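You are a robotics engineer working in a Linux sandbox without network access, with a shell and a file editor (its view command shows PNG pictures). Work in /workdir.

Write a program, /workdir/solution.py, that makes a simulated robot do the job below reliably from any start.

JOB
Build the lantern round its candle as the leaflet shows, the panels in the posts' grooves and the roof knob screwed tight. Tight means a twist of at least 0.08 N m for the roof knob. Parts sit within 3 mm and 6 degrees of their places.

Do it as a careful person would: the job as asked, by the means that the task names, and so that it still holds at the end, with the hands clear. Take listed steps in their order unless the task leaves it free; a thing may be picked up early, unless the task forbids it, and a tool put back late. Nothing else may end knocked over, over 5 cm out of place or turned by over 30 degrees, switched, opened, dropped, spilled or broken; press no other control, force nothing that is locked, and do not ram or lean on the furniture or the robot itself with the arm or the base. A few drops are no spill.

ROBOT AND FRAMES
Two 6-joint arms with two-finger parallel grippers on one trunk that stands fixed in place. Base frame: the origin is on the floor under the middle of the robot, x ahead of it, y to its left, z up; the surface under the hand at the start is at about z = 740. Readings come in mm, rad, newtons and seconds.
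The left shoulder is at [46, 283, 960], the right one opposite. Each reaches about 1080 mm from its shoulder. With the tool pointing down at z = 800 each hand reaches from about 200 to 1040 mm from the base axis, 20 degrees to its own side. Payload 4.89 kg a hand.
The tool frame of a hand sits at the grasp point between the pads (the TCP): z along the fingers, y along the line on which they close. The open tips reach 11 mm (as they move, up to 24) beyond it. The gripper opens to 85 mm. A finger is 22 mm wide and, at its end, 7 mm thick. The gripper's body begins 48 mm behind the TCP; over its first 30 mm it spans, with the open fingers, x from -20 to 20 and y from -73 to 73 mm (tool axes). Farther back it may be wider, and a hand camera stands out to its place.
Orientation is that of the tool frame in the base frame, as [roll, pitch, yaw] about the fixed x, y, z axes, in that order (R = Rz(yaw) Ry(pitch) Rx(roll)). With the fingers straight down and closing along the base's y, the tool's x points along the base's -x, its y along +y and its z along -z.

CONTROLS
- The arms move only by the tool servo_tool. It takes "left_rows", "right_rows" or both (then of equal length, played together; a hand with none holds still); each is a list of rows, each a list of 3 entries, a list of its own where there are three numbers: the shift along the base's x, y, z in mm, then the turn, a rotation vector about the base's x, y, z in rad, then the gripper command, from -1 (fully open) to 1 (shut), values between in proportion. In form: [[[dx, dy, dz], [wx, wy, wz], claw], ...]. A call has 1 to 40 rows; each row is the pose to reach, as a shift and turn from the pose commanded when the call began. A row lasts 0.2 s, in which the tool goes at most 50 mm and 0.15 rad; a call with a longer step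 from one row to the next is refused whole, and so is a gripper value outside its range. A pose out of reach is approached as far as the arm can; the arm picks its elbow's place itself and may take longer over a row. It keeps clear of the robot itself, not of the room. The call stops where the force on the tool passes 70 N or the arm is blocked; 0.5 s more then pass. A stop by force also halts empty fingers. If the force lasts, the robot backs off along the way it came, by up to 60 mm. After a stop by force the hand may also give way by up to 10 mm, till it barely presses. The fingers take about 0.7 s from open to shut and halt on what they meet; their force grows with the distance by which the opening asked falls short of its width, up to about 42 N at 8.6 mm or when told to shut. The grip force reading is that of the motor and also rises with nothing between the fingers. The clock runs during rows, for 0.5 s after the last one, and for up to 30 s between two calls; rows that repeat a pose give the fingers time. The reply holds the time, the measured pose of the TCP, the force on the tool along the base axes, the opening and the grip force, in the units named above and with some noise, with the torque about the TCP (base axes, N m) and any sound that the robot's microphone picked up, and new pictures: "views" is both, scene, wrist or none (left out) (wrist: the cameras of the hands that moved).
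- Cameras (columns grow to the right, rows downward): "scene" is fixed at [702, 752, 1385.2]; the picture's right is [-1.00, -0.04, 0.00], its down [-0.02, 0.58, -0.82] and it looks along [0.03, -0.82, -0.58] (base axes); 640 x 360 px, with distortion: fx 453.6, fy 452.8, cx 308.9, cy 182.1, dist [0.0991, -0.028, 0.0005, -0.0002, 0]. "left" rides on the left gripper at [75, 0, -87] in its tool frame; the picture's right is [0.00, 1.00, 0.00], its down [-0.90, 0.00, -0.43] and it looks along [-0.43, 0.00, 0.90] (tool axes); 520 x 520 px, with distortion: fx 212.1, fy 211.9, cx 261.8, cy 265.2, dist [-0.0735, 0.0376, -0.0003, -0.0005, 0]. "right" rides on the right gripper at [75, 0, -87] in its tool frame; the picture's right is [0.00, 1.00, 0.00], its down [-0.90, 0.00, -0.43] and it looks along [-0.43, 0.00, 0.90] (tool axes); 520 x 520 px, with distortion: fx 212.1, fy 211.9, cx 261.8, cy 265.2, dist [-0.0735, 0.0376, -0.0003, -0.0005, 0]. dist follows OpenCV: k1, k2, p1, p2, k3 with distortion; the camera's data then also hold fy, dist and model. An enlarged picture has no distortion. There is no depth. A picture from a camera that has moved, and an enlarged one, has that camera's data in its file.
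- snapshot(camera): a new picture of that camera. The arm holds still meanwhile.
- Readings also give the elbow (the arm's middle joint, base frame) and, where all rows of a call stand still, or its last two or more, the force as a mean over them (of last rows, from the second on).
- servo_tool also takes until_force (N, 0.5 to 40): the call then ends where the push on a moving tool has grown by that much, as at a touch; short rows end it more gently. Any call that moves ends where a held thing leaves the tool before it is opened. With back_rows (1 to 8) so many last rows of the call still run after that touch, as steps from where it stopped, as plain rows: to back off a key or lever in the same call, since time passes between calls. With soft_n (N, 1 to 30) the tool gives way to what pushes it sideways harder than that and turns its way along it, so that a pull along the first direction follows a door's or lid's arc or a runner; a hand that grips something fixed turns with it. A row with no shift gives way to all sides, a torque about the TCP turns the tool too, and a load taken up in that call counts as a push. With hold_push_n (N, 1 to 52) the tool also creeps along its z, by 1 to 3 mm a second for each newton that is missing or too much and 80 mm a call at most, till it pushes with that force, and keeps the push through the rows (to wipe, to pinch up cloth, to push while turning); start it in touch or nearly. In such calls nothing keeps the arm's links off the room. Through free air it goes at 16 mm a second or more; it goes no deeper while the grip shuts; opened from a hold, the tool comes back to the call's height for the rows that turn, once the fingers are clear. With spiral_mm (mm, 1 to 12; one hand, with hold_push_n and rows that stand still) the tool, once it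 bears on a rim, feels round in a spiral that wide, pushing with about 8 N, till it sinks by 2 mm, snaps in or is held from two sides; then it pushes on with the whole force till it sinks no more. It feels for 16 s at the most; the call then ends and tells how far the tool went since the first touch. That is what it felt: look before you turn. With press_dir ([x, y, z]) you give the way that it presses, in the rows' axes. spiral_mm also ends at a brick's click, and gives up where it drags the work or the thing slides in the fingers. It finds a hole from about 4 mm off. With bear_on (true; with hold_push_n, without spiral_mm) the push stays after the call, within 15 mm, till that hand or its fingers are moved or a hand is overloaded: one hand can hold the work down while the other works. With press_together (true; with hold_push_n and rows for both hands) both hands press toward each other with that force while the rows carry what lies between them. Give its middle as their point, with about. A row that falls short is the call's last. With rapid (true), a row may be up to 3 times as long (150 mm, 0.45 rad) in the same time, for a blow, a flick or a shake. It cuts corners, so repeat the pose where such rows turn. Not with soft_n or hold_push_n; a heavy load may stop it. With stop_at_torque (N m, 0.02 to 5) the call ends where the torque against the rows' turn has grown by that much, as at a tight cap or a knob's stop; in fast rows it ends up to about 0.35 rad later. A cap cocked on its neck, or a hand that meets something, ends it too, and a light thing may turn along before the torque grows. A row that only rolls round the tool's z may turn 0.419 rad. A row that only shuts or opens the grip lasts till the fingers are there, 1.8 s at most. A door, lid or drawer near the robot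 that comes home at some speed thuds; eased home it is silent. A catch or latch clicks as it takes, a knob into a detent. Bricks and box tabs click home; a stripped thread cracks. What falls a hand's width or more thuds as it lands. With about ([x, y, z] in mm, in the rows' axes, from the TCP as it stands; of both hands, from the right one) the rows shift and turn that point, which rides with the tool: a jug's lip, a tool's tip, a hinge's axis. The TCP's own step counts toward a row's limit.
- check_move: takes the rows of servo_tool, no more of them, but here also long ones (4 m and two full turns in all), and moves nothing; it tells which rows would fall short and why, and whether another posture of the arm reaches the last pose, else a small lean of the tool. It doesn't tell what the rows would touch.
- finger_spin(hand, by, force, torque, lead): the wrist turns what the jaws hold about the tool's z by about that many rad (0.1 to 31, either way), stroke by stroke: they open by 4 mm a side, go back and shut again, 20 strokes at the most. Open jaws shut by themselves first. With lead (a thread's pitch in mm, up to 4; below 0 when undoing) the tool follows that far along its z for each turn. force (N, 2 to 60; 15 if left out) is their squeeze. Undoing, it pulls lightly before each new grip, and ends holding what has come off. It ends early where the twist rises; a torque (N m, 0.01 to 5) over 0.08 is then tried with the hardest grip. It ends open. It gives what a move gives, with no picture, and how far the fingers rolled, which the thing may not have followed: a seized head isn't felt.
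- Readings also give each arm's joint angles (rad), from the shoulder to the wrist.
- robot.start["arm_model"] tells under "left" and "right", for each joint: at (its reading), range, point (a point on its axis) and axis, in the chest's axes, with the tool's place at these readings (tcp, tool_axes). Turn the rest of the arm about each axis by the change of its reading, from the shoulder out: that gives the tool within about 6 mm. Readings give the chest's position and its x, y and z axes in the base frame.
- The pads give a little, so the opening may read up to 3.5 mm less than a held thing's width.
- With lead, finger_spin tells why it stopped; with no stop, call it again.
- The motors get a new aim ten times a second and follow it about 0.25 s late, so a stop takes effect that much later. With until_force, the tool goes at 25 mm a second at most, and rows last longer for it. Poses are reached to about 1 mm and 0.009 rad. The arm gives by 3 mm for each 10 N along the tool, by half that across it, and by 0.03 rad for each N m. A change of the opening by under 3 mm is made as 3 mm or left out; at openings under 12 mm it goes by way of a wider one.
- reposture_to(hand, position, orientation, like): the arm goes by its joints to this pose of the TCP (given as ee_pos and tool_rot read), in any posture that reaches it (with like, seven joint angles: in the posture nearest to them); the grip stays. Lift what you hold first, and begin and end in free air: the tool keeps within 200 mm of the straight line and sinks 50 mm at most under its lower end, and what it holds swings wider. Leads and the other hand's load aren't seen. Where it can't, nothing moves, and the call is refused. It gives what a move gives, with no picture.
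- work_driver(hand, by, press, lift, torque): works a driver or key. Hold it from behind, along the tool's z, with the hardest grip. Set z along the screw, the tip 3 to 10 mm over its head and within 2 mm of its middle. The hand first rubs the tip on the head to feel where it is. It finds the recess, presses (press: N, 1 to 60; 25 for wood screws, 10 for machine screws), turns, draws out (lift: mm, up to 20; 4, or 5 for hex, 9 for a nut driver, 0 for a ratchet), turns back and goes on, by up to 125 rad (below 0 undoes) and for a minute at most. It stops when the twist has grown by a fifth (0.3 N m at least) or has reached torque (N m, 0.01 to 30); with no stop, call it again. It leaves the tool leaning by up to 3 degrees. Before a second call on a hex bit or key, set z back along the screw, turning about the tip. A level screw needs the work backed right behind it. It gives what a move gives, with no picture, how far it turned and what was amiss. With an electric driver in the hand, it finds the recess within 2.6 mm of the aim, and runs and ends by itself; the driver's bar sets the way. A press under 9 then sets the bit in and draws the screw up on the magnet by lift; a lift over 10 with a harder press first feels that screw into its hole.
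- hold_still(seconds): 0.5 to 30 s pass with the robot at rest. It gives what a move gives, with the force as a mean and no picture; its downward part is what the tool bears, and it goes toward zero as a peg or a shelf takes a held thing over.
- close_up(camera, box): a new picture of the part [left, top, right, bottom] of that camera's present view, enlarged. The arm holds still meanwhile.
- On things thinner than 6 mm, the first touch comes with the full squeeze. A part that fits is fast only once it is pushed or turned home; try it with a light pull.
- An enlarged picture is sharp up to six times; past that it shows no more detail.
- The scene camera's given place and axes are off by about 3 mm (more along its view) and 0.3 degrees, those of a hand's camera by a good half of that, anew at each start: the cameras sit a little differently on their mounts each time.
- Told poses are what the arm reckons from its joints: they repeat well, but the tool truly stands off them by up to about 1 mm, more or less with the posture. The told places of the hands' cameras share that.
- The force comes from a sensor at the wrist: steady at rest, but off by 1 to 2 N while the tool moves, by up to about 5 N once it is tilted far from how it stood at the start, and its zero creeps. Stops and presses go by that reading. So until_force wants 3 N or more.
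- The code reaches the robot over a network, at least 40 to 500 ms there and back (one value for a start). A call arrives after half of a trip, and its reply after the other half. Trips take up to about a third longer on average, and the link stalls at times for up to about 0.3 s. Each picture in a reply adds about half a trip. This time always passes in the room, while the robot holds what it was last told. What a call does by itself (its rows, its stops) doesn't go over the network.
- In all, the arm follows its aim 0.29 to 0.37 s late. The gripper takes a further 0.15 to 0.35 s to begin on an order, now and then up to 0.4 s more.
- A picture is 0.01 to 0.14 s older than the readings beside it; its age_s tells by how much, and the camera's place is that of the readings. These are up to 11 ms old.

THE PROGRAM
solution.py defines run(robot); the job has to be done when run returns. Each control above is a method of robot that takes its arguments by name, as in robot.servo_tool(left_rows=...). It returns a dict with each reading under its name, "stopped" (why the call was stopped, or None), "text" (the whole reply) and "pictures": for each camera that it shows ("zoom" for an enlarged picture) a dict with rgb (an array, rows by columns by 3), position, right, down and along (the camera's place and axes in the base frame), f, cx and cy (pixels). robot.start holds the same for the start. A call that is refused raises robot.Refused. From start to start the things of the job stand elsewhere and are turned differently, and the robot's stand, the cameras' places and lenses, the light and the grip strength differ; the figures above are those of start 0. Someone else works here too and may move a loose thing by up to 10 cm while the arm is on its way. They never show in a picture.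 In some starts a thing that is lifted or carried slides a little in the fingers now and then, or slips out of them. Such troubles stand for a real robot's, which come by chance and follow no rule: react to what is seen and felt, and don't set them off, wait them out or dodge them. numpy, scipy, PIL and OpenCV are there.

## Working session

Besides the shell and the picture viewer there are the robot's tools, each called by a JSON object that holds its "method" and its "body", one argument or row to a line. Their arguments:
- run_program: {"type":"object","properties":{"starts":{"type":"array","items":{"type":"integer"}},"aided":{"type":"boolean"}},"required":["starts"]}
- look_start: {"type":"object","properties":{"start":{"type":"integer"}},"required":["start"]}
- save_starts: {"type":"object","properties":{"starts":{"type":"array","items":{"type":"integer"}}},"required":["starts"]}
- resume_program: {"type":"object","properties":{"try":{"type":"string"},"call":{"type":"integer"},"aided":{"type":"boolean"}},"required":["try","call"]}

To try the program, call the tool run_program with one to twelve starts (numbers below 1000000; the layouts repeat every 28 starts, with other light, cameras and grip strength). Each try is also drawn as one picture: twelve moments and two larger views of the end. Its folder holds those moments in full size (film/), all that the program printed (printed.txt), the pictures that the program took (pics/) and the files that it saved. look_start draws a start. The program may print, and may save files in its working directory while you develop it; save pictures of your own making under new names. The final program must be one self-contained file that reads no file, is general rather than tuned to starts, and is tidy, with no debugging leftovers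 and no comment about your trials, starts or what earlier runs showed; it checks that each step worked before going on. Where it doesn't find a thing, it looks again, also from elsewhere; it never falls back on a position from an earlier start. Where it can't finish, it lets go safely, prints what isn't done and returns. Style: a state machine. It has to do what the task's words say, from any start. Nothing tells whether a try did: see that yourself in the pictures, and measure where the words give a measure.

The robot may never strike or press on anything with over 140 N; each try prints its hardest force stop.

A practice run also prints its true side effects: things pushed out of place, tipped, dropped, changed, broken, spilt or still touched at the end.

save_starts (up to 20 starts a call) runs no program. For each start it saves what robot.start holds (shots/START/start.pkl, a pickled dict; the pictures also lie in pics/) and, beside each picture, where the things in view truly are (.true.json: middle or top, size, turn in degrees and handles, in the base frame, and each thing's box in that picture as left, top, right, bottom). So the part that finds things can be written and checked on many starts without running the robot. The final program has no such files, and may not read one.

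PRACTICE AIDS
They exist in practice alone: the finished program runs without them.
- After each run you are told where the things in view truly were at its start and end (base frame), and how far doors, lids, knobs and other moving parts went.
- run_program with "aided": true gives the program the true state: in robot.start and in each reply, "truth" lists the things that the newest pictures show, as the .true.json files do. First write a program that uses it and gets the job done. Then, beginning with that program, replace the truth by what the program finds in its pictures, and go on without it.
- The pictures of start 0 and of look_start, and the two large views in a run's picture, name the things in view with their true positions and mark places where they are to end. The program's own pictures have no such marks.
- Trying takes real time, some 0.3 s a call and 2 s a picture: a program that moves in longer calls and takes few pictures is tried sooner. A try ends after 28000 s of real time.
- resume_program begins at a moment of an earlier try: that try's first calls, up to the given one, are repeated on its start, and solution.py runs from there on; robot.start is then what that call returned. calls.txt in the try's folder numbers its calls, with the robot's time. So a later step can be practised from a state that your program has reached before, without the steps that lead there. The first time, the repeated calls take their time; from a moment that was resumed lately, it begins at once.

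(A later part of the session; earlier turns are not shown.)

```bash
cd /workdir; wc -l src/*.py; cat src/a_head.py src/b_shapes.py src/c_kit.py
```

```text
  116 src/a_head.py
  134 src/b_shapes.py
  165 src/c_kit.py
  230 src/d_vision.py
  138 src/e_arm.py
  119 src/f_ways.py
  341 src/g_bench.py
  327 src/h_build.py
 1570 total
"""Builds the lantern kit round its candle, as its leaflet shows.

The parts are found and measured by fitting their edges to the hand cameras' pictures. A state
machine takes them one by one, lines each up over its seat and lowers it by touch.
"""

import collections
import contextlib
import dataclasses
import functools
import itertools
import math

import cv2
import numpy as np
from scipy.optimize import least_squares, linear_sum_assignment
from scipy.sparse.csgraph import dijkstra
from scipy.spatial import ConvexHull
from scipy.spatial.transform import Rotation


class Trouble(Exception):
    """A step did not go as it should."""


class NoWay(Trouble):
    """A hand cannot get where it is to go; nothing has moved."""


# ---------------------------------------------------------------------------------------------
# Poses are 4 x 4 matrices in the base frame; lengths are in mm, angles in rad.
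# ---------------------------------------------------------------------------------------------

X, Y, Z = np.eye(3)
DEG = math.pi / 180
QUARTER = math.pi / 2


def vec(*values):
    return np.array(values, float)


def length(v):
    return np.linalg.norm(v, axis=-1)


def unit(v):
    return v / length(v)[..., None]


def pose(at=(0, 0, 0), turn=(0, 0, 0)):
    matrix = np.eye(4)
    matrix[:3, :3] = Rotation.from_rotvec(turn).as_matrix()
    matrix[:3, 3] = at
    return matrix


def inverse(matrix):
    return np.linalg.inv(matrix)


def place_of(matrix):
    return matrix[..., :3, 3].copy()


def turn_between(start, end):
    return Rotation.from_matrix(end[..., :3, :3] @ np.swapaxes(start[..., :3, :3], -1, -2)).as_rotvec()


def carry(matrix, points):
    return np.asarray(points, float) @ matrix[:3, :3].T + matrix[:3, 3]


def shifted(matrix, shift):
    moved = matrix.copy()
    moved[..., :3, 3] += shift
    return moved


def turned(matrix, turn, about):
    return pose(about, turn) @ pose(-np.asarray(about, float)) @ matrix


def tipped(matrix, turn):
    return turned(matrix, turn, place_of(matrix))


def between(start, end, shares):
    """Poses on the straight way from one pose to another."""
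    poses = np.tile(start, (len(shares), 1, 1))
    poses[:, :3, :3] = Rotation.from_rotvec(np.outer(shares, turn_between(start, end))).as_matrix() @ start[:3, :3]
    return shifted(poses, np.outer(shares, place_of(end) - place_of(start)))


def yaw_of(matrix):
    return math.atan2(matrix[1, 0] - matrix[0, 1], matrix[0, 0] + matrix[1, 1])


def tilt_of(matrix):
    return math.acos(np.clip(matrix[2, 2], -1, 1))


def wrap(angle, period=2 * math.pi):
    return (angle + period / 2) % period - period / 2


def planar_fit(points, targets):
    """The level shift and turn that brings points nearest to their targets."""
    a, b = ((p - p.mean(axis=0)) @ (1, 1j, 0) for p in (points, targets))
    return shifted(turned(np.eye(4), np.angle((b * a.conj()).sum()) * Z, points.mean(axis=0)),
                   (targets - points).mean(axis=0) * (1, 1, 0))


def tool_pose(at, yaw=0.0, lean=0.0):
    """Fingers down; the yaw turns them, the lean tips them away from the camera."""
    return pose(at, yaw * Z) @ pose(turn=(math.pi - lean) * Y)


# ---------------------------------------------------------------------------------------------
# Shapes
# ---------------------------------------------------------------------------------------------

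def rectangle(half_x, half_y, z):
    return vec((half_x, half_y, z), (-half_x, half_y, z), (-half_x, -half_y, z), (half_x, -half_y, z))


def square(half, z, x=0.0, y=0.0):
    return rectangle(half, half, z) + (x, y, 0)


def circle(radius, z, corners=48):
    angles = np.arange(corners) * 2 * math.pi / corners
    return np.c_[radius * np.cos(angles), radius * np.sin(angles), np.full(corners, float(z))]


def box(low, high):
    return vec(*itertools.product(*zip(low, high)))


def lathe(*profile):
    """The corners of a round solid, from its (radius, z) pairs."""
    return np.vstack([circle(radius, z) for radius, z in profile])


def loop(corners):
    return list(zip(corners, np.roll(corners, -1, axis=0)))


def cage(lower, upper):
    return loop(lower) + loop(upper) + list(zip(lower, upper))


def sample(segments, spacing):
    """Points along the segments, each with its segment's direction."""
    points, tangents = [np.zeros((0, 3))], [np.zeros((0, 3))]
    for a, b in segments:
        count = max(1, round(length(b - a) / spacing))
        points.append(a + (np.arange(count)[:, None] + 0.5) / count * (b - a))
        tangents.append(np.tile(unit(b - a), (count, 1)))
    return np.vstack(points), np.vstack(tangents)


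class Shape:
    """A thing as a camera sees it: sharp edges, round outlines and the convex solids that hide them."""

    def __init__(self, solids=(), edges=(), spacing=3.0, rounds=(), hollow=False):
        self.solids, self.edges, self.spacing, self.rounds = list(solids), list(edges), spacing, list(rounds)
        hulls = self.solids + [corners[::3] for corners in self.rounds if not hollow]
        self.planes = [np.unique(ConvexHull(corners).equations.round(6), axis=0) for corners in hulls]
        self.corners = np.vstack(hulls)
        self.low, self.high = self.corners.min(axis=0), self.corners.max(axis=0)
        self.middle = (self.low + self.high) / 2
        self.points, self.tangents = sample(self.edges, spacing)
        skin = np.r_[self.corners, self.points]
        self.skin = skin[np.unique(skin // 12, axis=0, return_index=True)[1]]

    def outline(self, eye):
        """Edge points and directions for an eye given in the shape's own frame."""
        segments = []
        for corners in self.rounds:
            seen = Rotation.align_vectors([Z], [corners.mean(axis=0) - eye])[0].apply(corners - eye)
            segments += loop(corners[ConvexHull(seen[:, :2] / seen[:, 2:]).vertices])
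        points, tangents = sample(segments, self.spacing)
        return np.r_[self.points, points], np.r_[self.tangents, tangents]

    def hides(self, eye, points, skin=0.4):
        """Which sight lines from the eye to the points pass through the shape (all in its frame)."""
        hidden = np.zeros(len(points), bool)
        for planes in self.planes:
            start = planes[:, :3] @ eye + planes[:, 3] + skin
            slope = (points - eye) @ planes[:, :3].T
            slope[np.abs(slope) < 1e-9] = 1e-9
            crossing = -start / slope
            enter = np.where(slope < 0, crossing, 0).max(axis=1)
            leave = np.where(slope > 0, crossing, 1).min(axis=1)
            hidden |= np.maximum(enter, 0) < np.minimum(leave, 1)
        return hidden

    def gap(self, points, radii, enough):
        """How far balls (in the shape's frame) stay off it at the least; below zero they cut into it."""
        gaps = length(np.maximum(np.maximum(self.low - points, points - self.high), 0))
        near = gaps - radii < enough
        depths = np.min([(points[near] @ p[:, :3].T + p[:, 3]).max(axis=1) for p in self.planes], axis=0)
        gaps[near] = np.where(gaps[near] > 0, np.maximum(gaps[near], depths), depths)
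        return gaps - radii


def merged(items):
    """One shape from several, each given with its pose."""
    def gathered(name):
        return [carry(where, piece) for shape, where in items for piece in getattr(shape, name)]

    return Shape(gathered("solids"), gathered("edges"), 3.0, gathered("rounds"))


def in_sight(eye, points, blockers):
    seen = np.ones(len(points), bool)
    for shape, where in blockers:
        back = inverse(where)
        seen[seen] = ~shape.hides(carry(back, eye), carry(back, points[seen]), -0.3)
    return seen


def fingertip(width):
    """How far the fingertips reach beyond the TCP at this opening."""
    return math.sqrt(57.2 ** 2 - (width / 2 - 5.7) ** 2) - 32.9


@functools.lru_cache
def gripper_shape(width):
    """What the gripper hides from its camera, in the tool frame."""
    tip, half = fingertip(width), max(width, 0.0) / 2
    solids = [box((-25, -45, -130), (25, 45, -62))]
    for side in (vec(1, -1, 1), vec(1, 1, 1)):
        solids.append(side * box((-11, half, tip - 38), (11, half + 8, tip)))
        solids.append(side * box((-8, half, tip - 38), (8, half + 15, tip - 6)))
        solids.append(side * np.r_[box((-14, half, tip - 48), (14, half + 27, tip - 35)),
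                                   box((-20, 5, -80), (20, 55 + half * 0.45, -55))])
    return Shape(solids)


def gripper_balls(width):
    """Balls (x, y, z, radius) that stand for the fingers, the body, the camera and the flange."""
    tip, half = fingertip(width), max(width, 0.0) / 2
    finger = [(x, half + 4, tip - z, 4) for x in (-7, 0, 7) for z in (4, 11, 18, 26, 34)]
    finger += [(x, half + 11, tip - z, 4) for x in (-4, 4) for z in (11, 19, 27, 35)]
    finger += [(0, half + 14, tip - 48, 14), (0, 42 + half / 3, -72, 19), (0, 22, -70, 22)]
    body = [(0, 0, -70, 22), (0, 0, -105, 42), (0, 0, -150, 46), (0, 0, -195, 46), (0, 0, -242, 48),
            (-50, 0, -105, 30), (48, 0, -108, 16), (80, 0, -98, 29)]
    return np.r_[vec(*finger), vec(*finger) * (1, -1, 1, 1), vec(*body)]


# ---------------------------------------------------------------------------------------------
# The kit. Each part's origin is the middle of its foot, with z up.
# ---------------------------------------------------------------------------------------------

BENCH_TOP = 740.0
BOARD_TOP = BENCH_TOP + 9
PITCH = 58.0           # from the lantern's axis to a post's or a panel's middle
ROUND = 18             # a round part counts as one with so many equal sides


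def quarters(matrix):
    return [pose(turn=k * QUARTER * Z) @ matrix for k in range(4)]


def base_shape():
    edges = cage(square(82, 1.2), square(82, 30)) + loop(circle(28.8, 30))
    for x, y, _ in square(PITCH, 0):
        edges += loop(square(11.5, 30, x, y))
    return Shape([box((-82, -82, 0), (82, 82, 30))], edges)


def post_shape():
    """A square bar with grooves in its faces +x and +y."""
    section = vec((-11, -11, 0), (11, -11, 0), (11, -3.6, 0), (6, -3.6, 0), (6, 3.6, 0), (11, 3.6, 0),
                  (11, 11, 0), (3.6, 11, 0), (3.6, 6, 0), (-3.6, 6, 0), (-3.6, 11, 0), (-11, 11, 0))
    solids = [box((-11, -11, 0), (6, 6, 140)), box((-11, -11, 0), (11, -3.6, 140)),
              box((-11, -11, 0), (-3.6, 11, 140)), box((3.6, 3.6, 0), (11, 11, 140))]
    return Shape(solids, cage(section, section + 140 * Z), 2.0)


def panel_shape():
    """A frame in the x-z plane, with two diagonal bars."""
    solids = [box((-51.5, -3, 0), (-37.5, 3, 115)), box((37.5, -3, 0), (51.5, 3, 115)),
              box((-51.5, -3, 0), (51.5, 3, 14)), box((-51.5, -3, 101), (51.5, 3, 115))]
    for side in (-1, 1):
        ends = (side * 41, 10), (-side * 41, 105)
        solids.append(vec(*[(x + dx, y, z) for x, z in ends for dx in (-5, 5) for y in (-2.5, 2.5)]))
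    edges = cage(rectangle(51.5, 3, 0), rectangle(51.5, 3, 115))
    for y in (-3, 3):
        edges += [(vec(x, y, 24), vec(x, y, 91)) for x in (-37.5, 37.5)]
        edges += [(vec(-28, y, z), vec(28, y, z)) for z in (14, 101)]
    for x, z in (51.5, 0), (51.5, 115), (37.5, 115):      # held, it is seen edge on: its short edges tell the most
        edges += [(vec(side * x, y - 0.2, z), vec(side * x, y + 0.2, z)) for side in (-1, 1) for y in (-1, -0.4, 0.4, 1)]
    return Shape(solids, edges)


def frame_shape():
    rails = [carry(where, box((44.3, -78, 0), (78, 78, 18))) for where in quarters(pose())]
    return Shape(rails, cage(square(78, 0), square(78, 18)) + cage(square(44.3, 1), square(44.3, 18)))


def roof_shape():
    """A plug for the frame's opening, a hipped roof, a block and the knob's stud."""
    solids = [box((-43, -43, 0), (43, 43, 8)), np.r_[square(75, 8), square(74, 12), square(22, 43.2)],
              box((-19, -19, 43), (19, 19, 61.2))]
    edges = cage(square(74, 12), square(22, 43.2)) + loop(square(75, 8)) + cage(square(19, 43.2), square(19, 61.2))
    return Shape(solids, edges, rounds=[lathe((2.8, 62), (2.8, 85.5))])


def dish_shape():
    rings = [loop(circle(radius, z, 12)) for radius in (23.4, 28) for z in (0, 17)]
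    solids = [np.vstack(wall) for wall in zip(*rings)] + [lathe((26, 0), (26, 5.5))[::4]]
    edges = loop(circle(28, 17)) + loop(circle(23.75, 17)) + loop(circle(22.6, 5.5))
    return Shape(solids, edges, 2.0, [lathe((26.8, 0), (28, 1.3), (28, 17))], hollow=True)


def candle_shape():
    wick = box((-1, -1, 70), (1, 1, 77))
    return Shape([wick], loop(circle(21.6, 69.6)), 2.0, [lathe((21.4, 0), (21.9, 0.6), (21.9, 69), (21, 70))])


def dome_shape():
    edges = loop(circle(27.05, 8.4)) + loop(circle(4.55, 14, 16))
    return Shape([], edges, 2.0, [lathe((26, 0), (27.05, 1), (27.05, 8.4), (11, 14))])


def knob_shape():
    return Shape(spacing=1.5, rounds=[lathe((9.6, 0), (13.5, 6), (14, 13), (13.55, 18), (9.3, 23), (4, 26))])


def plate(half_x, half_y, low, high, spacing=3.0):
    return Shape([box((-half_x, -half_y, low), (half_x, half_y, high))], loop(rectangle(half_x, half_y, high)), spacing)


class Kind:
    """A sort of thing: its shape, how many turns about z leave it the same, and how it is gripped.

    A hold is the point that the fingertips reach down to, with the yaw of the fingers; the
    leans, in degrees, stand in the order in which they are liked. A rack has slots for other things.
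    """

    def __init__(self, name, shape, sides, count=1, width=0.0, holds=(), leans=(), slots=()):
        self.name, self.shape, self.sides, self.count, self.width, self.slots = name, shape, sides, count, width, slots
        self.opening = width + 17
        self.grasp = shape.high[2] - holds[0][0][2] if holds else 0.0       # how far the fingers reach down it
        self.rise = self.grasp + 12                                         # till they are clear of it
        self.lift = 28.0 if count > 1 else 14.0                             # till it is clear of its rack or the board
        self.turns = np.array([pose(turn=k * 2 * math.pi / sides * Z) for k in range(sides)])
        grips, dislikes = [], []
        for (at, yaw), (rank, lean) in itertools.product(holds, enumerate(leans)):
            sine = math.sin(lean * DEG)
            tips = pose(at, yaw * Z) @ tool_pose((12 * sine, 0, 11 * abs(sine)), 0, lean * DEG)
            grips.append(self.turns @ tips @ pose(-fingertip(width) * Z))
            dislikes.append((4 + 300 / self.grasp ** 1.2) * rank + abs(at[0]))
        self.grips, self.dislikes = np.array(grips), np.array(dislikes)     # tool poses, by hold and by turn


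LEANS = (0, 10, -10, 20, -20, 30, -30, 38, -38, 45)
FORWARD_LEANS = (10, 0, 20, -10, 30, -20, 38, -30, 45, -38)
BASE = Kind("base", base_shape(), 4)
DISH = Kind("dish", dish_shape(), ROUND, 1, 56, [((0, 0, 7), 0)], LEANS)
CANDLE = Kind("candle", candle_shape(), ROUND, 1, 44, [((0, 0, 37), 0)], FORWARD_LEANS)
POST = Kind("post", post_shape(), 1, 4, 22, [((0, 0, 108), k * QUARTER) for k in range(4)], FORWARD_LEANS)
PANEL = Kind("panel", panel_shape(), 2, 4, 6, [((x, 0, 89), 0) for x in (0, -22, 22)], LEANS)
FRAME = Kind("top frame", frame_shape(), 4, 1, 33.7, [((0, y, 2.5), 0) for y in (-61.15, 61.15)], FORWARD_LEANS[:6])
ROOF = Kind("roof", roof_shape(), 4, 1, 38, [((0, 0, 45.5), 0)], FORWARD_LEANS[:6])
DOME = Kind("dome", dome_shape(), ROUND, 1, 53, [((0, 0, 2), 0)], LEANS[:5])
KNOB = Kind("knob", knob_shape(), ROUND, 1, 27.5, [((0, 0, 2.5), 0)], LEANS[:1])
BOARD = Kind("work board", plate(175, 450, -9, 0, 8.0), 2)
POST_RACK = Kind("post rack", plate(55, 55, 0, 20), 4, slots=[(POST, at) for at in quarters(pose((33, 33, 4)))])
PANEL_RACK = Kind("panel rack", plate(95, 62, 0, 20), 2,
                  slots=[(PANEL, pose((x, 0, 4), QUARTER * Z)) for x in (-75, -25, 25, 75)])
POST_TOP = Shape(POST.shape.solids, [edge for edge in POST.shape.edges if min(edge[0][2], edge[1][2]) > 0], 1.0)
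PLAIN_POST = Shape([box((-11, -11, 0), (11, 11, 140))], cage(square(11, 0), square(11, 140)))
RACKS = {POST: POST_RACK, PANEL: PANEL_RACK}
KIT = BASE, FRAME, PANEL_RACK, POST_RACK, ROOF, PANEL, POST, CANDLE, DOME, DISH, KNOB


class Thing:
    def __init__(self, kind, where):
        self.kind, self.shape, self.where = kind, kind.shape, where

    @property
    def corners(self):
        return carry(self.where, self.shape.corners)


class Seat:
    """A part's place, in the base's frame, with the marks on the things that bear it.

    The part goes in from depth mm above that place, and is then screwed on by thread mm more.
    """

    def __init__(self, kind, where, depth=0.0, marks=(), thread=0.0):
        self.kind, self.where, self.depth, self.marks, self.thread = kind, where, depth, marks, thread
        self.thing = None


def leaflet():
    """The seats, step by step."""
    base = Seat(BASE, pose())
    dish = Seat(DISH, pose(24 * Z), 6, [(base, circle(29, 30, 8))])
    candle = Seat(CANDLE, pose(29.5 * Z), 11.5, [(dish, circle(23.75, 41, 8))])
    posts = [Seat(POST, where, 18, [(base, carry(where, square(11.5, 18)))])
             for where in quarters(pose((-PITCH, -PITCH, 12)))]
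    panels = [Seat(PANEL, where, 122, [(posts[k], carry(where, [(-52, 0, 122)])),
                                       (posts[(k + 1) % 4], carry(where, [(52, 0, 122)]))])
              for k, where in enumerate(quarters(pose((0, -PITCH, 30))))]
    frame = Seat(FRAME, pose(146 * Z), 6, [(post, carry(post.where, [140 * Z])) for post in posts])
    roof = Seat(ROOF, pose(156 * Z), 8, [(frame, square(44.3, 164))])
    dome = Seat(DOME, pose(218 * Z), 24, [(roof, vec(242 * Z))])
    knob = Seat(KNOB, pose(238 * Z), 4, [(roof, vec(242 * Z))], 6)
    return [[base], [dish], [candle], posts, panels, [frame], [roof], [dome], [knob]]
```

```bash
cd /workdir; cat src/d_vision.py src/e_arm.py
```

```text
# ---------------------------------------------------------------------------------------------
# Seeing: shapes are fitted to the edges in the hand cameras' pictures.
# ---------------------------------------------------------------------------------------------

def camera_pose(picture):
    told = np.eye(4)
    told[:3, :3] = Rotation.from_matrix(np.c_[picture["right"], picture["down"], picture["along"]]).as_matrix()
    told[:3, 3] = picture["position"]
    return told


def lookup(image, pixels):
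    """The image's values at these pixels (any shape ending in 2)."""
    flat = pixels.reshape(-1, 2).astype(np.float32)
    padded = np.resize(flat, (-(-len(flat) // 512), 512, 2))
    values = cv2.remap(image, padded, None, cv2.INTER_LINEAR, borderMode=cv2.BORDER_REPLICATE)
    return values.reshape(padded.shape[0] * 512, -1)[:len(flat)].reshape(pixels.shape[:-1] + (-1,))


def edge_field(image, blur):
    """Each pixel's edge as strength * (cos, sin) of twice its normal's angle; soft shadows count little."""
    def tensor(sigma):
        smooth = cv2.GaussianBlur(image, (0, 0), sigma)
        dx, dy = (cv2.Sobel(smooth, cv2.CV_32F, *order) / 8 for order in ((1, 0), (0, 1)))
        return (dx * dx).sum(axis=2), (dy * dy).sum(axis=2), (dx * dy).sum(axis=2)

    xx, yy, xy = tensor(0.9)
    wide = tensor(2.7)
    sharp = np.maximum(np.sqrt(xx + yy) - np.sqrt(wide[0] + wide[1]) - 0.3, 0)
    field = np.dstack([xx - yy, 2 * xy]) * (sharp / (sharp + 2.0) / (xx + yy + 1e-6))[..., None]
    return cv2.GaussianBlur(field, (0, 0), blur) * max(1.0, math.hypot(blur, 1.2) / 1.2) if blur > 0.3 else field


class View:
    """An enlarged (hence undistorted) picture, its camera and the things that may stand in the way."""

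    def __init__(self, picture, tool, mount, blockers):
        self.rgb = np.asarray(picture["rgb"], np.float32)
        self.image = cv2.GaussianBlur(16 * np.sqrt(self.rgb + 8), (0, 0), 0.7)
        self.f, self.centre = picture["f"], vec(picture["cx"], picture["cy"])
        self.tool, self.camera, self.blockers = tool, tool @ mount, blockers

    def project(self, points):
        local = carry(inverse(self.camera), points)
        depth = np.maximum(local[..., 2], 1.0)
        return self.centre + self.f * local[..., :2] / depth[..., None], depth

    def inside(self, pixels, border=3):
        return ((pixels > border) & (pixels < vec(*self.rgb.shape[1::-1]) - 1 - border)).all(axis=-1)

    def sees(self, points, others=()):
        seen = self.inside(self.project(points)[0])
        seen[seen] = in_sight(place_of(self.camera), points[seen], self.blockers + list(others))
        return seen

    def trace(self, shape, where, others=()):
        """The visible edge points of a shape: their places, pixels, picture normals and mm per pixel."""
        eye = carry(inverse(where), place_of(self.camera))
        points, tangents = shape.outline(eye)
        free = ~shape.hides(eye, points)
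        points, tangents = carry(where, points[free]), tangents[free] @ where[:3, :3].T
        pixels, depth = self.project(points)
        along = self.project(points + tangents)[0] - pixels
        keep = self.sees(points, others) & (length(along) * depth / self.f > 0.12)
        return points[keep], pixels[keep], unit(along[keep, ::-1] * (-1, 1)), depth[keep] / self.f

    def slopes(self, points, normals):
        """How many pixels edge points move along their normals for a mm along each base axis."""
        pixels = self.project(points)[0]
        return np.stack([((self.project(points + 0.1 * axis)[0] - pixels) * normals).sum(axis=1) * 10
                         for axis in (X, Y, Z)], axis=1)

    def peaks(self, pixels, normals, reach, count=4):
        """The strongest edges along each normal: their offsets in pixels and strengths from 0 to 1."""
        steps = np.arange(-reach - 2, reach + 3)
        across = normals[:, ::-1] * (-1, 1)
        grid = pixels[:, None] + steps[:, None] * normals[:, None]
        profile = sum(lookup(self.image, grid + k * across[:, None]) for k in (-2, -0.7, 0.7, 2)) / 4
        slope = length(profile[:, 2:] - profile[:, :-2]) / 2
        left, middle, right = slope[:, :-2], slope[:, 1:-1], slope[:, 2:]
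        offsets = steps[2:-2] + 0.5 * (left - right) / np.minimum(left - 2 * middle + right, -1e-6)
        nearby = cv2.dilate(slope.astype(np.float32), np.ones((1, 7), np.uint8))[:, 1:-1]
        strength = np.where((middle > left) & (middle >= right) & (middle > 0.4 * nearby), middle, 0)
        best = np.argsort(-strength, axis=1)[:, :count]
        strength = np.maximum(np.take_along_axis(strength, best, axis=1) - 1.0, 0)
        return np.clip(np.take_along_axis(offsets, best, axis=1), -reach, reach), strength / (strength + 2.5)


def nudged(where, twist, pivot):
    return shifted(turned(where, twist[3:], pivot), twist[:3])


def match(views, shape, where, others, reach, pivot):
    """Edge candidates for a shape: how each point moves with a twist about the pivot, offsets, strengths."""
    rows, offsets, strengths, grains = [np.zeros((0, 6))], [np.zeros((0, 4))], [np.zeros((0, 4))], [np.zeros(0)]
    for view in views:
        points, pixels, normals, grain = view.trace(shape, where, others)
        if len(points):
            found, strength = view.peaks(pixels, normals, int(np.clip(reach / np.median(grain), 4, 60)))
            slopes = view.slopes(points, normals) * grain[:, None]
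            rows.append(np.c_[slopes, np.cross(points - pivot, slopes)])
            offsets.append(found * grain[:, None])
            strengths.append(strength)
            grains.append(grain)
    return np.vstack(rows), np.vstack(offsets), np.vstack(strengths), np.concatenate(grains)


def importance(rows):
    """Weights for edge points, given how they move with a twist: one counts more if it tells what no other does."""
    rows = rows * (1, 1, 1, 0.02, 0.02, 0.02)
    leverage = (rows * np.linalg.solve(rows.T @ rows + 0.3 * np.eye(6), rows.T).T).sum(axis=1)
    return 0.4 / max(len(rows), 1) + 0.6 * leverage / max(leverage.sum(), 1e-9)


def support(views, shape, where, others=()):
    """The share of a shape's visible edges that the pictures bear out."""
    rows, offsets, strengths, grain = match(views, shape, where, others, 1.0, carry(where, shape.middle))
    near = np.abs(offsets) < np.maximum(1.3 * grain, 0.35)[:, None]
    return importance(rows) @ np.minimum((strengths * near).max(axis=1, initial=0) * 3, 1)


def refine(views, shape, guess, freedom, others=(), reach=2.0, pivot=None, start=None):
    """Fits a pose to the edges near it. The freedom's columns are the twists expected of the guess."""
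    pivot = carry(guess, shape.middle) if pivot is None else pivot
    amount = np.zeros(freedom.shape[1]) if start is None else start.copy()
    for window in (reach, reach / 2, reach / 4, 0.0):
        rows, offsets, strengths, grain = match(views, shape, nudged(guess, freedom @ amount, pivot), others,
                                                1.5 * window + 0.8, pivot + (freedom @ amount)[:3])
        rows, step = rows @ freedom, np.zeros_like(amount)
        for width in window * vec(0.7, 0.6, 0.5, 0.4, 0.35):
            sigma = np.maximum(width, np.maximum(0.8 * grain, 0.15))
            weights = strengths * np.exp(-0.5 * ((offsets - (rows @ step)[:, None]) / sigma[:, None]) ** 2)
            weights *= (shape.spacing / 8 / np.maximum(0.5 * grain, 0.15) ** 2 / (weights.sum(axis=1) + 0.15))[:, None]
            normal = rows.T @ (weights.sum(axis=1)[:, None] * rows) + np.eye(len(amount))
            step = np.linalg.solve(normal, rows.T @ (weights * offsets).sum(axis=1) - amount)
        amount += step
    return nudged(guess, freedom @ amount, pivot)


def freedoms(shift=(0, 0, 0), turn=(0, 0, 0), axes=np.eye(3)):
    """Expected errors along and about three axes (the columns of axes), as twists."""
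    columns = [np.r_[axis * size, 0, 0, 0] for axis, size in zip(axes.T, shift) if size]
    columns += [np.r_[0, 0, 0, axis * size] for axis, size in zip(axes.T, turn) if size]
    return np.array(columns).T


def locate(views, shape, guess, freedom, others=(), pivot=None):
    """Searches up to twice the freedom around a guess; gives the best pose and its support."""
    pivot = carry(guess, shape.middle) if pivot is None else pivot
    traces = [(view,) + view.trace(shape, guess, others) for view in views]
    traces = [trace for trace in traces if len(trace[1]) > 5]
    if not traces:
        return guess, 0.0
    points = np.vstack([trace[1] for trace in traces])
    travel = vec(*[np.sqrt(((twist[:3] + np.cross(twist[3:], points - pivot)) ** 2).sum(axis=1).mean())
                   for twist in freedom.T])
    stride = 0.7
    while np.prod(2 * np.floor(2 * travel / stride) + 1) > 4000:
        stride *= 1.1
    amounts = vec(*itertools.product(*[np.arange(-(2 * t // stride), 2 * t // stride + 1) * stride / max(t, 1e-9)
                                       for t in travel]))
    twists = amounts @ freedom.T
    turns = Rotation.from_rotvec(twists[:, 3:]).as_matrix()
    scores = -0.004 * (amounts ** 2).sum(axis=1)
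    for view, points, _, normals, grain in traces:
        slopes = view.slopes(points, normals) * grain[:, None]
        weights = importance(np.c_[slopes, np.cross(points - pivot, slopes)])
        pick = np.searchsorted(weights.cumsum(), np.linspace(0.002, 0.998, 150) * weights.sum())
        pixels = view.project((points[pick] - pivot) @ turns.transpose(0, 2, 1) + pivot + twists[:, None, :3])[0]
        field = lookup(edge_field(view.image, 0.4 * stride / np.median(grain)), pixels)
        nx, ny = normals[pick].T
        agreement = (field[..., 0] * (nx * nx - ny * ny) + field[..., 1] * 2 * nx * ny) * view.inside(pixels)
        scores += np.clip(agreement, -0.2, 0.8).mean(axis=1) / len(traces)
    best = guess, -1.0
    for _ in range(3):
        top = np.argmax(scores)
        if scores[top] > -np.inf:
            found = refine(views, shape, guess, freedom, others, max(1.2, stride), pivot, amounts[top])
            best = max(best, (found, support(views, shape, found, others)), key=lambda fit: fit[1])
            scores[length((amounts - amounts[top]) * travel) < 1.8 * stride] = -np.inf
    return best


def fit(views, shape, guess, choices, others=(), pivot=None):
    """Tries searches from the narrowest on: each is a handicap, a drop from the guess and a freedom.

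    A wider one has to be better by its handicap, and by more where it has the thing rise.
    """
    best, bar = (guess, 0.0), -1.0
    for handicap, drop, freedom in choices:
        if bar + handicap < 1:
            where, share = locate(views, shape, shifted(guess, -drop * Z), freedom, others, pivot - drop * Z)
            rise = (carry(where @ inverse(guess), pivot) - pivot)[2]
            if (worth := share - handicap * (1 + max(rise, 0))) > bar:
                best, bar = (where, share), worth
    return best


def scan(view, shape, stance, turn, cell=2.0):
    """Poses of a shape in one stance, anywhere in a picture, the likeliest first."""
    eyes = carry(inverse(stance), place_of(stance) + circle(100, 500, 4))
    points, tangents = shape.outline(eyes.mean(axis=0))
    keep = np.all([~shape.hides(eye, points) for eye in eyes], axis=0) & (np.abs(tangents @ stance[2, :3]) < 0.1)
    points, tangents = points[keep] @ stance[:3, :3].T, tangents[keep] @ stance[:3, :3].T
    xs, ys = (place_of(view.camera)[k] + np.arange(-half, half, cell / 2) for k, half in ((0, 400), (1, 560)))
    floor = np.dstack([*np.meshgrid(xs, ys, indexing="ij"), np.full((len(xs), len(ys)), stance[2, 3])])
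    levels, fields = points[:, 2].round(), {}
    for level in np.unique(levels):
        if (levels == level).mean() > 0.08:
            field = edge_field(lookup(view.image, view.project(floor + level * Z)[0]), 1.6)[::2, ::2]
            coarse = floor[::8, ::8] + level * Z
            seen = cv2.erode(view.sees(coarse.reshape(-1, 3)).reshape(coarse.shape[:2]).astype(np.float32), None)
            fields[level] = field * cv2.resize(seen, field.shape[1::-1])[..., None]
    radius = length(points[:, :2]).max()
    half = int(radius / cell) + 2
    best, yaws = np.zeros((len(xs) // 2, len(ys) // 2), np.float32), 0.0
    for yaw in np.linspace(-turn / 2, turn / 2, math.ceil(turn * radius / 3.5) + 1):
        cells = (carry(pose(turn=yaw * Z), points)[:, :2] / cell).round().astype(int) + half
        phase = (tangents @ (1, 1j, 0) * np.exp(1j * yaw)) ** 2
        score = 0.0
        for (level, field), (channel, weight) in itertools.product(fields.items(), enumerate((phase.real, -phase.imag))):
            kernel = np.zeros((2 * half + 1,) * 2, np.float32)
            np.add.at(kernel, tuple(cells[levels == level].T), weight[levels == level] / len(points))
            score += cv2.filter2D(field[..., channel], -1, kernel, borderType=cv2.BORDER_CONSTANT)
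        best, yaws = np.maximum(best, score), np.where(score > best, yaw, yaws)
    peaks = np.argwhere((best == cv2.dilate(best, np.ones((7, 7), np.uint8))) & (best > 0.35 * best.max()))
    return [pose(floor[2 * i, 2 * j], yaws[i, j] * Z) @ shifted(stance, -place_of(stance))
            for i, j in sorted(peaks, key=lambda peak: -best[tuple(peak)])]


# ---------------------------------------------------------------------------------------------
# The arms
# ---------------------------------------------------------------------------------------------

OPEN = 85.0
CAMERA_MOUNT = pose((75, 0, -87), -25.47 * DEG * Y) @ pose(turn=QUARTER * Z)
UPPER_ARM, FOREARM, WRIST_OFFSET, WRIST_LINK, HAND_LENGTH = 425.0, 392.2, 133.5, 100.0, 242.0


class Hand:
    """One arm with its gripper and camera."""

    def __init__(self, robot, side):
        self.robot, self.side, self.sign = robot, side, 1 if side == "left" else -1
        self.lens = robot.start["pictures"][side]
        self.shoulder = vec(*robot.start["chest position"]) + robot.start["arm_model"][side]["point"][0]
        self.home = tool_pose((460, 330 * self.sign, 1080))
        self.mount = CAMERA_MOUNT       # how the camera truly sits on the gripper
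        self.offset = np.zeros(3)       # brings this arm's reckoning in line with the bench's height
        self.calibrated = False
        self.claw = -1.0
        self.load, self.grip = None, None       # the thing held, and its pose in the tool frame
        self.read(robot.start)
        self.aim = self.told
        self.drift = place_of(camera_pose(self.lens) @ inverse(CAMERA_MOUNT)) - place_of(self.told)

    def read(self, reply):
        def reading(name):
            return np.array(reply[f"{self.side}_{name}"], float)

        self.told = pose(reading("ee_pos"), Rotation.from_euler("xyz", reading("tool_rot")).as_rotvec())
        self.width = float(reading("grip_width"))
        self.stopped = reply["stopped"]
        if self.load:
            self.load.where = self.tool @ self.grip

    @property
    def tool(self):
        return shifted(self.told, self.drift + self.offset)

    @property
    def aimed(self):
        """Where the tool is bound for: the arm lands on it in small steps, now short and now over."""
        return shifted(self.aim, self.drift + self.offset)

    def posture(self, tools):
        """For tool poses: what is left of the reach (mm), the wrist's roll, and balls along the arm."""
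        along = tools[:, :3, 2]
        wrist = place_of(tools) - HAND_LENGTH * along - self.shoulder
        swing = np.arctan2(wrist[:, 1], wrist[:, 0])
        swing += self.sign * np.arcsin(WRIST_OFFSET / np.maximum(length(wrist[:, :2]), WRIST_OFFSET))
        out = np.c_[np.cos(swing), np.sin(swing), 0 * swing]
        across = np.cross(Z, out)
        link = unit(np.cross(along, across))
        corner = wrist - WRIST_LINK * link
        end = corner + self.sign * WRIST_OFFSET * across
        span = length(end)
        roll = np.arctan2((tools[:, :3, 1] * link).sum(axis=1), -(tools[:, :3, 0] * link).sum(axis=1))
        slack = np.min([UPPER_ARM + FOREARM - span, span - 250, 200 * (2.9 - np.abs(roll)),
                        400 * (0.93 - np.abs((along * across).sum(axis=1)))], axis=0)
        bend = np.arccos(np.clip((span ** 2 + UPPER_ARM ** 2 - FOREARM ** 2) / (2 * span * UPPER_ARM), -1, 1))
        rise = np.arcsin(end[:, 2] / span) + bend
        elbow = UPPER_ARM * (np.cos(rise)[:, None] * out + np.sin(rise)[:, None] * Z)
        centres = [corner, (corner + wrist) / 2, (corner + end) / 2] + [end + k / 4 * (elbow - end) for k in range(5)]
        return slack, roll, np.stack(centres, axis=1) + self.shoulder, vec(46, 44, 44, 44, 44, 44, 46, 58)

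    def shift(self, shift, turn=(0, 0, 0), step=40.0, **options):
        """Moves straight on from the pose now commanded."""
        shift, turn = np.asarray(shift, float), np.asarray(turn, float)
        count = min(39, math.ceil(max(length(shift) / step, length(turn) / min(0.14, step / 150), 1)))
        rows = [[(shift * k / count).tolist(), (turn * k / count).tolist(), self.claw]
                for k in [*range(1, count + 1), count]]
        self.read(self.robot.servo_tool(**{self.side + "_rows": rows}, **options))
        aim = shifted(turned(self.aim, turn, place_of(self.aim)), shift)
        miss, twist = place_of(self.told) - place_of(aim), turn_between(aim, self.told)
        twist *= 1.0 if length(twist) > 0.8 * DEG else 0.25 * turn.any()
        self.aim = shifted(turned(aim, twist, place_of(aim)), miss * np.where(np.abs(miss) > 1.0, 1.0, 0.25))
        if self.load and (self.width < self.load.kind.width - 5 or "left the tool" in str(self.stopped)):
            name, self.load = self.load.kind.name, None
            raise Trouble(f"the {name} has left the fingers")

    def move(self, goal, **options):
        self.shift(place_of(goal) - place_of(self.aimed), turn_between(self.aim, goal), **options)

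    def jaws(self, width):
        claw = float(np.clip(1 - 2 * width / OPEN, -1, 1))
        if claw != self.claw:
            self.claw = claw
            self.shift((0, 0, 0))

    def feel(self, drop, step, force=4.0):
        """Goes down until something is touched; tells whether it was."""
        self.shift(-drop * Z, step=step, until_force=force)
        return bool(self.stopped)

    def settle(self, goal, point):
        """Brings the load to a pose, minding above all this point of it."""
        turn = turn_between(self.load.where, goal)
        if length(turn) > 0.45 * DEG:
            self.shift(place_of(goal @ inverse(self.grip) - self.aimed), turn, 10.0)
        shift = carry(goal, point) - carry(self.load.where, point) - place_of(self.aimed - self.tool)
        if length(shift) > 0.15:
            self.shift(shift, step=10.0)

    def spin(self, angle, torque):
        """Screws on what is between the fingers; tells whether the torque was reached."""
        reply = self.robot.finger_spin(hand=self.side, by=angle, force=20, torque=torque, lead=math.copysign(1, angle))
        self.read(reply)
        self.aim, self.claw = self.told, 1 - 2 * self.width / OPEN
        return "torque asked for" in reply["text"]

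    def sees(self, tool, points, others):
        """Which points the camera would have in sight with the tool at this pose."""
        local = carry(inverse(tool @ self.mount), points)
        own = [(gripper_shape(round(self.width)), tool)] + ([(self.load.shape, tool @ self.grip)] if self.load else [])
        return (np.abs(local[:, :2]).max(axis=1) < 1.1 * local[:, 2]) & in_sight(place_of(tool @ self.mount), points, own + others)

    def look(self, points, margin=5.0):
        """An enlarged picture that takes in these points."""
        local = carry(inverse(self.tool @ self.mount), np.reshape(points, (-1, 3)))
        depth = np.maximum(local[:, 2:], 20.0)
        flat = np.r_[(local[:, :2] - margin) / depth, (local[:, :2] + margin) / depth].clip(-1.3, 1.3)
        pixels = vec(self.lens["cx"], self.lens["cy"]) + self.lens["f"] * flat
        size = self.lens["rgb"].shape[0]
        half = np.clip(np.ptp(pixels, axis=0).max() / 2, size / 12, size / 2)
        middle = np.clip((pixels.min(axis=0) + pixels.max(axis=0)) / 2, half, size - half)
        corners = [int(round(v)) for v in np.r_[middle - half, middle + half]]
        picture = self.robot.close_up(camera=self.side, box=corners)["pictures"]["zoom"]
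        tool = camera_pose(picture) @ inverse(CAMERA_MOUNT)
        self.drift += 0.5 * (place_of(tool) - place_of(self.told) - self.drift)
        tool = shifted(tool, self.offset)
        return View(picture, tool, self.mount, [(gripper_shape(round(self.width)), tool)])

    def aiming(self, tool, point, distance):
        """A tool pose, shifted so that the camera has a point before it, just clear of the fingers."""
        return shifted(tool, point - carry(tool @ self.mount, distance * vec(0, -0.1, 1)))
```

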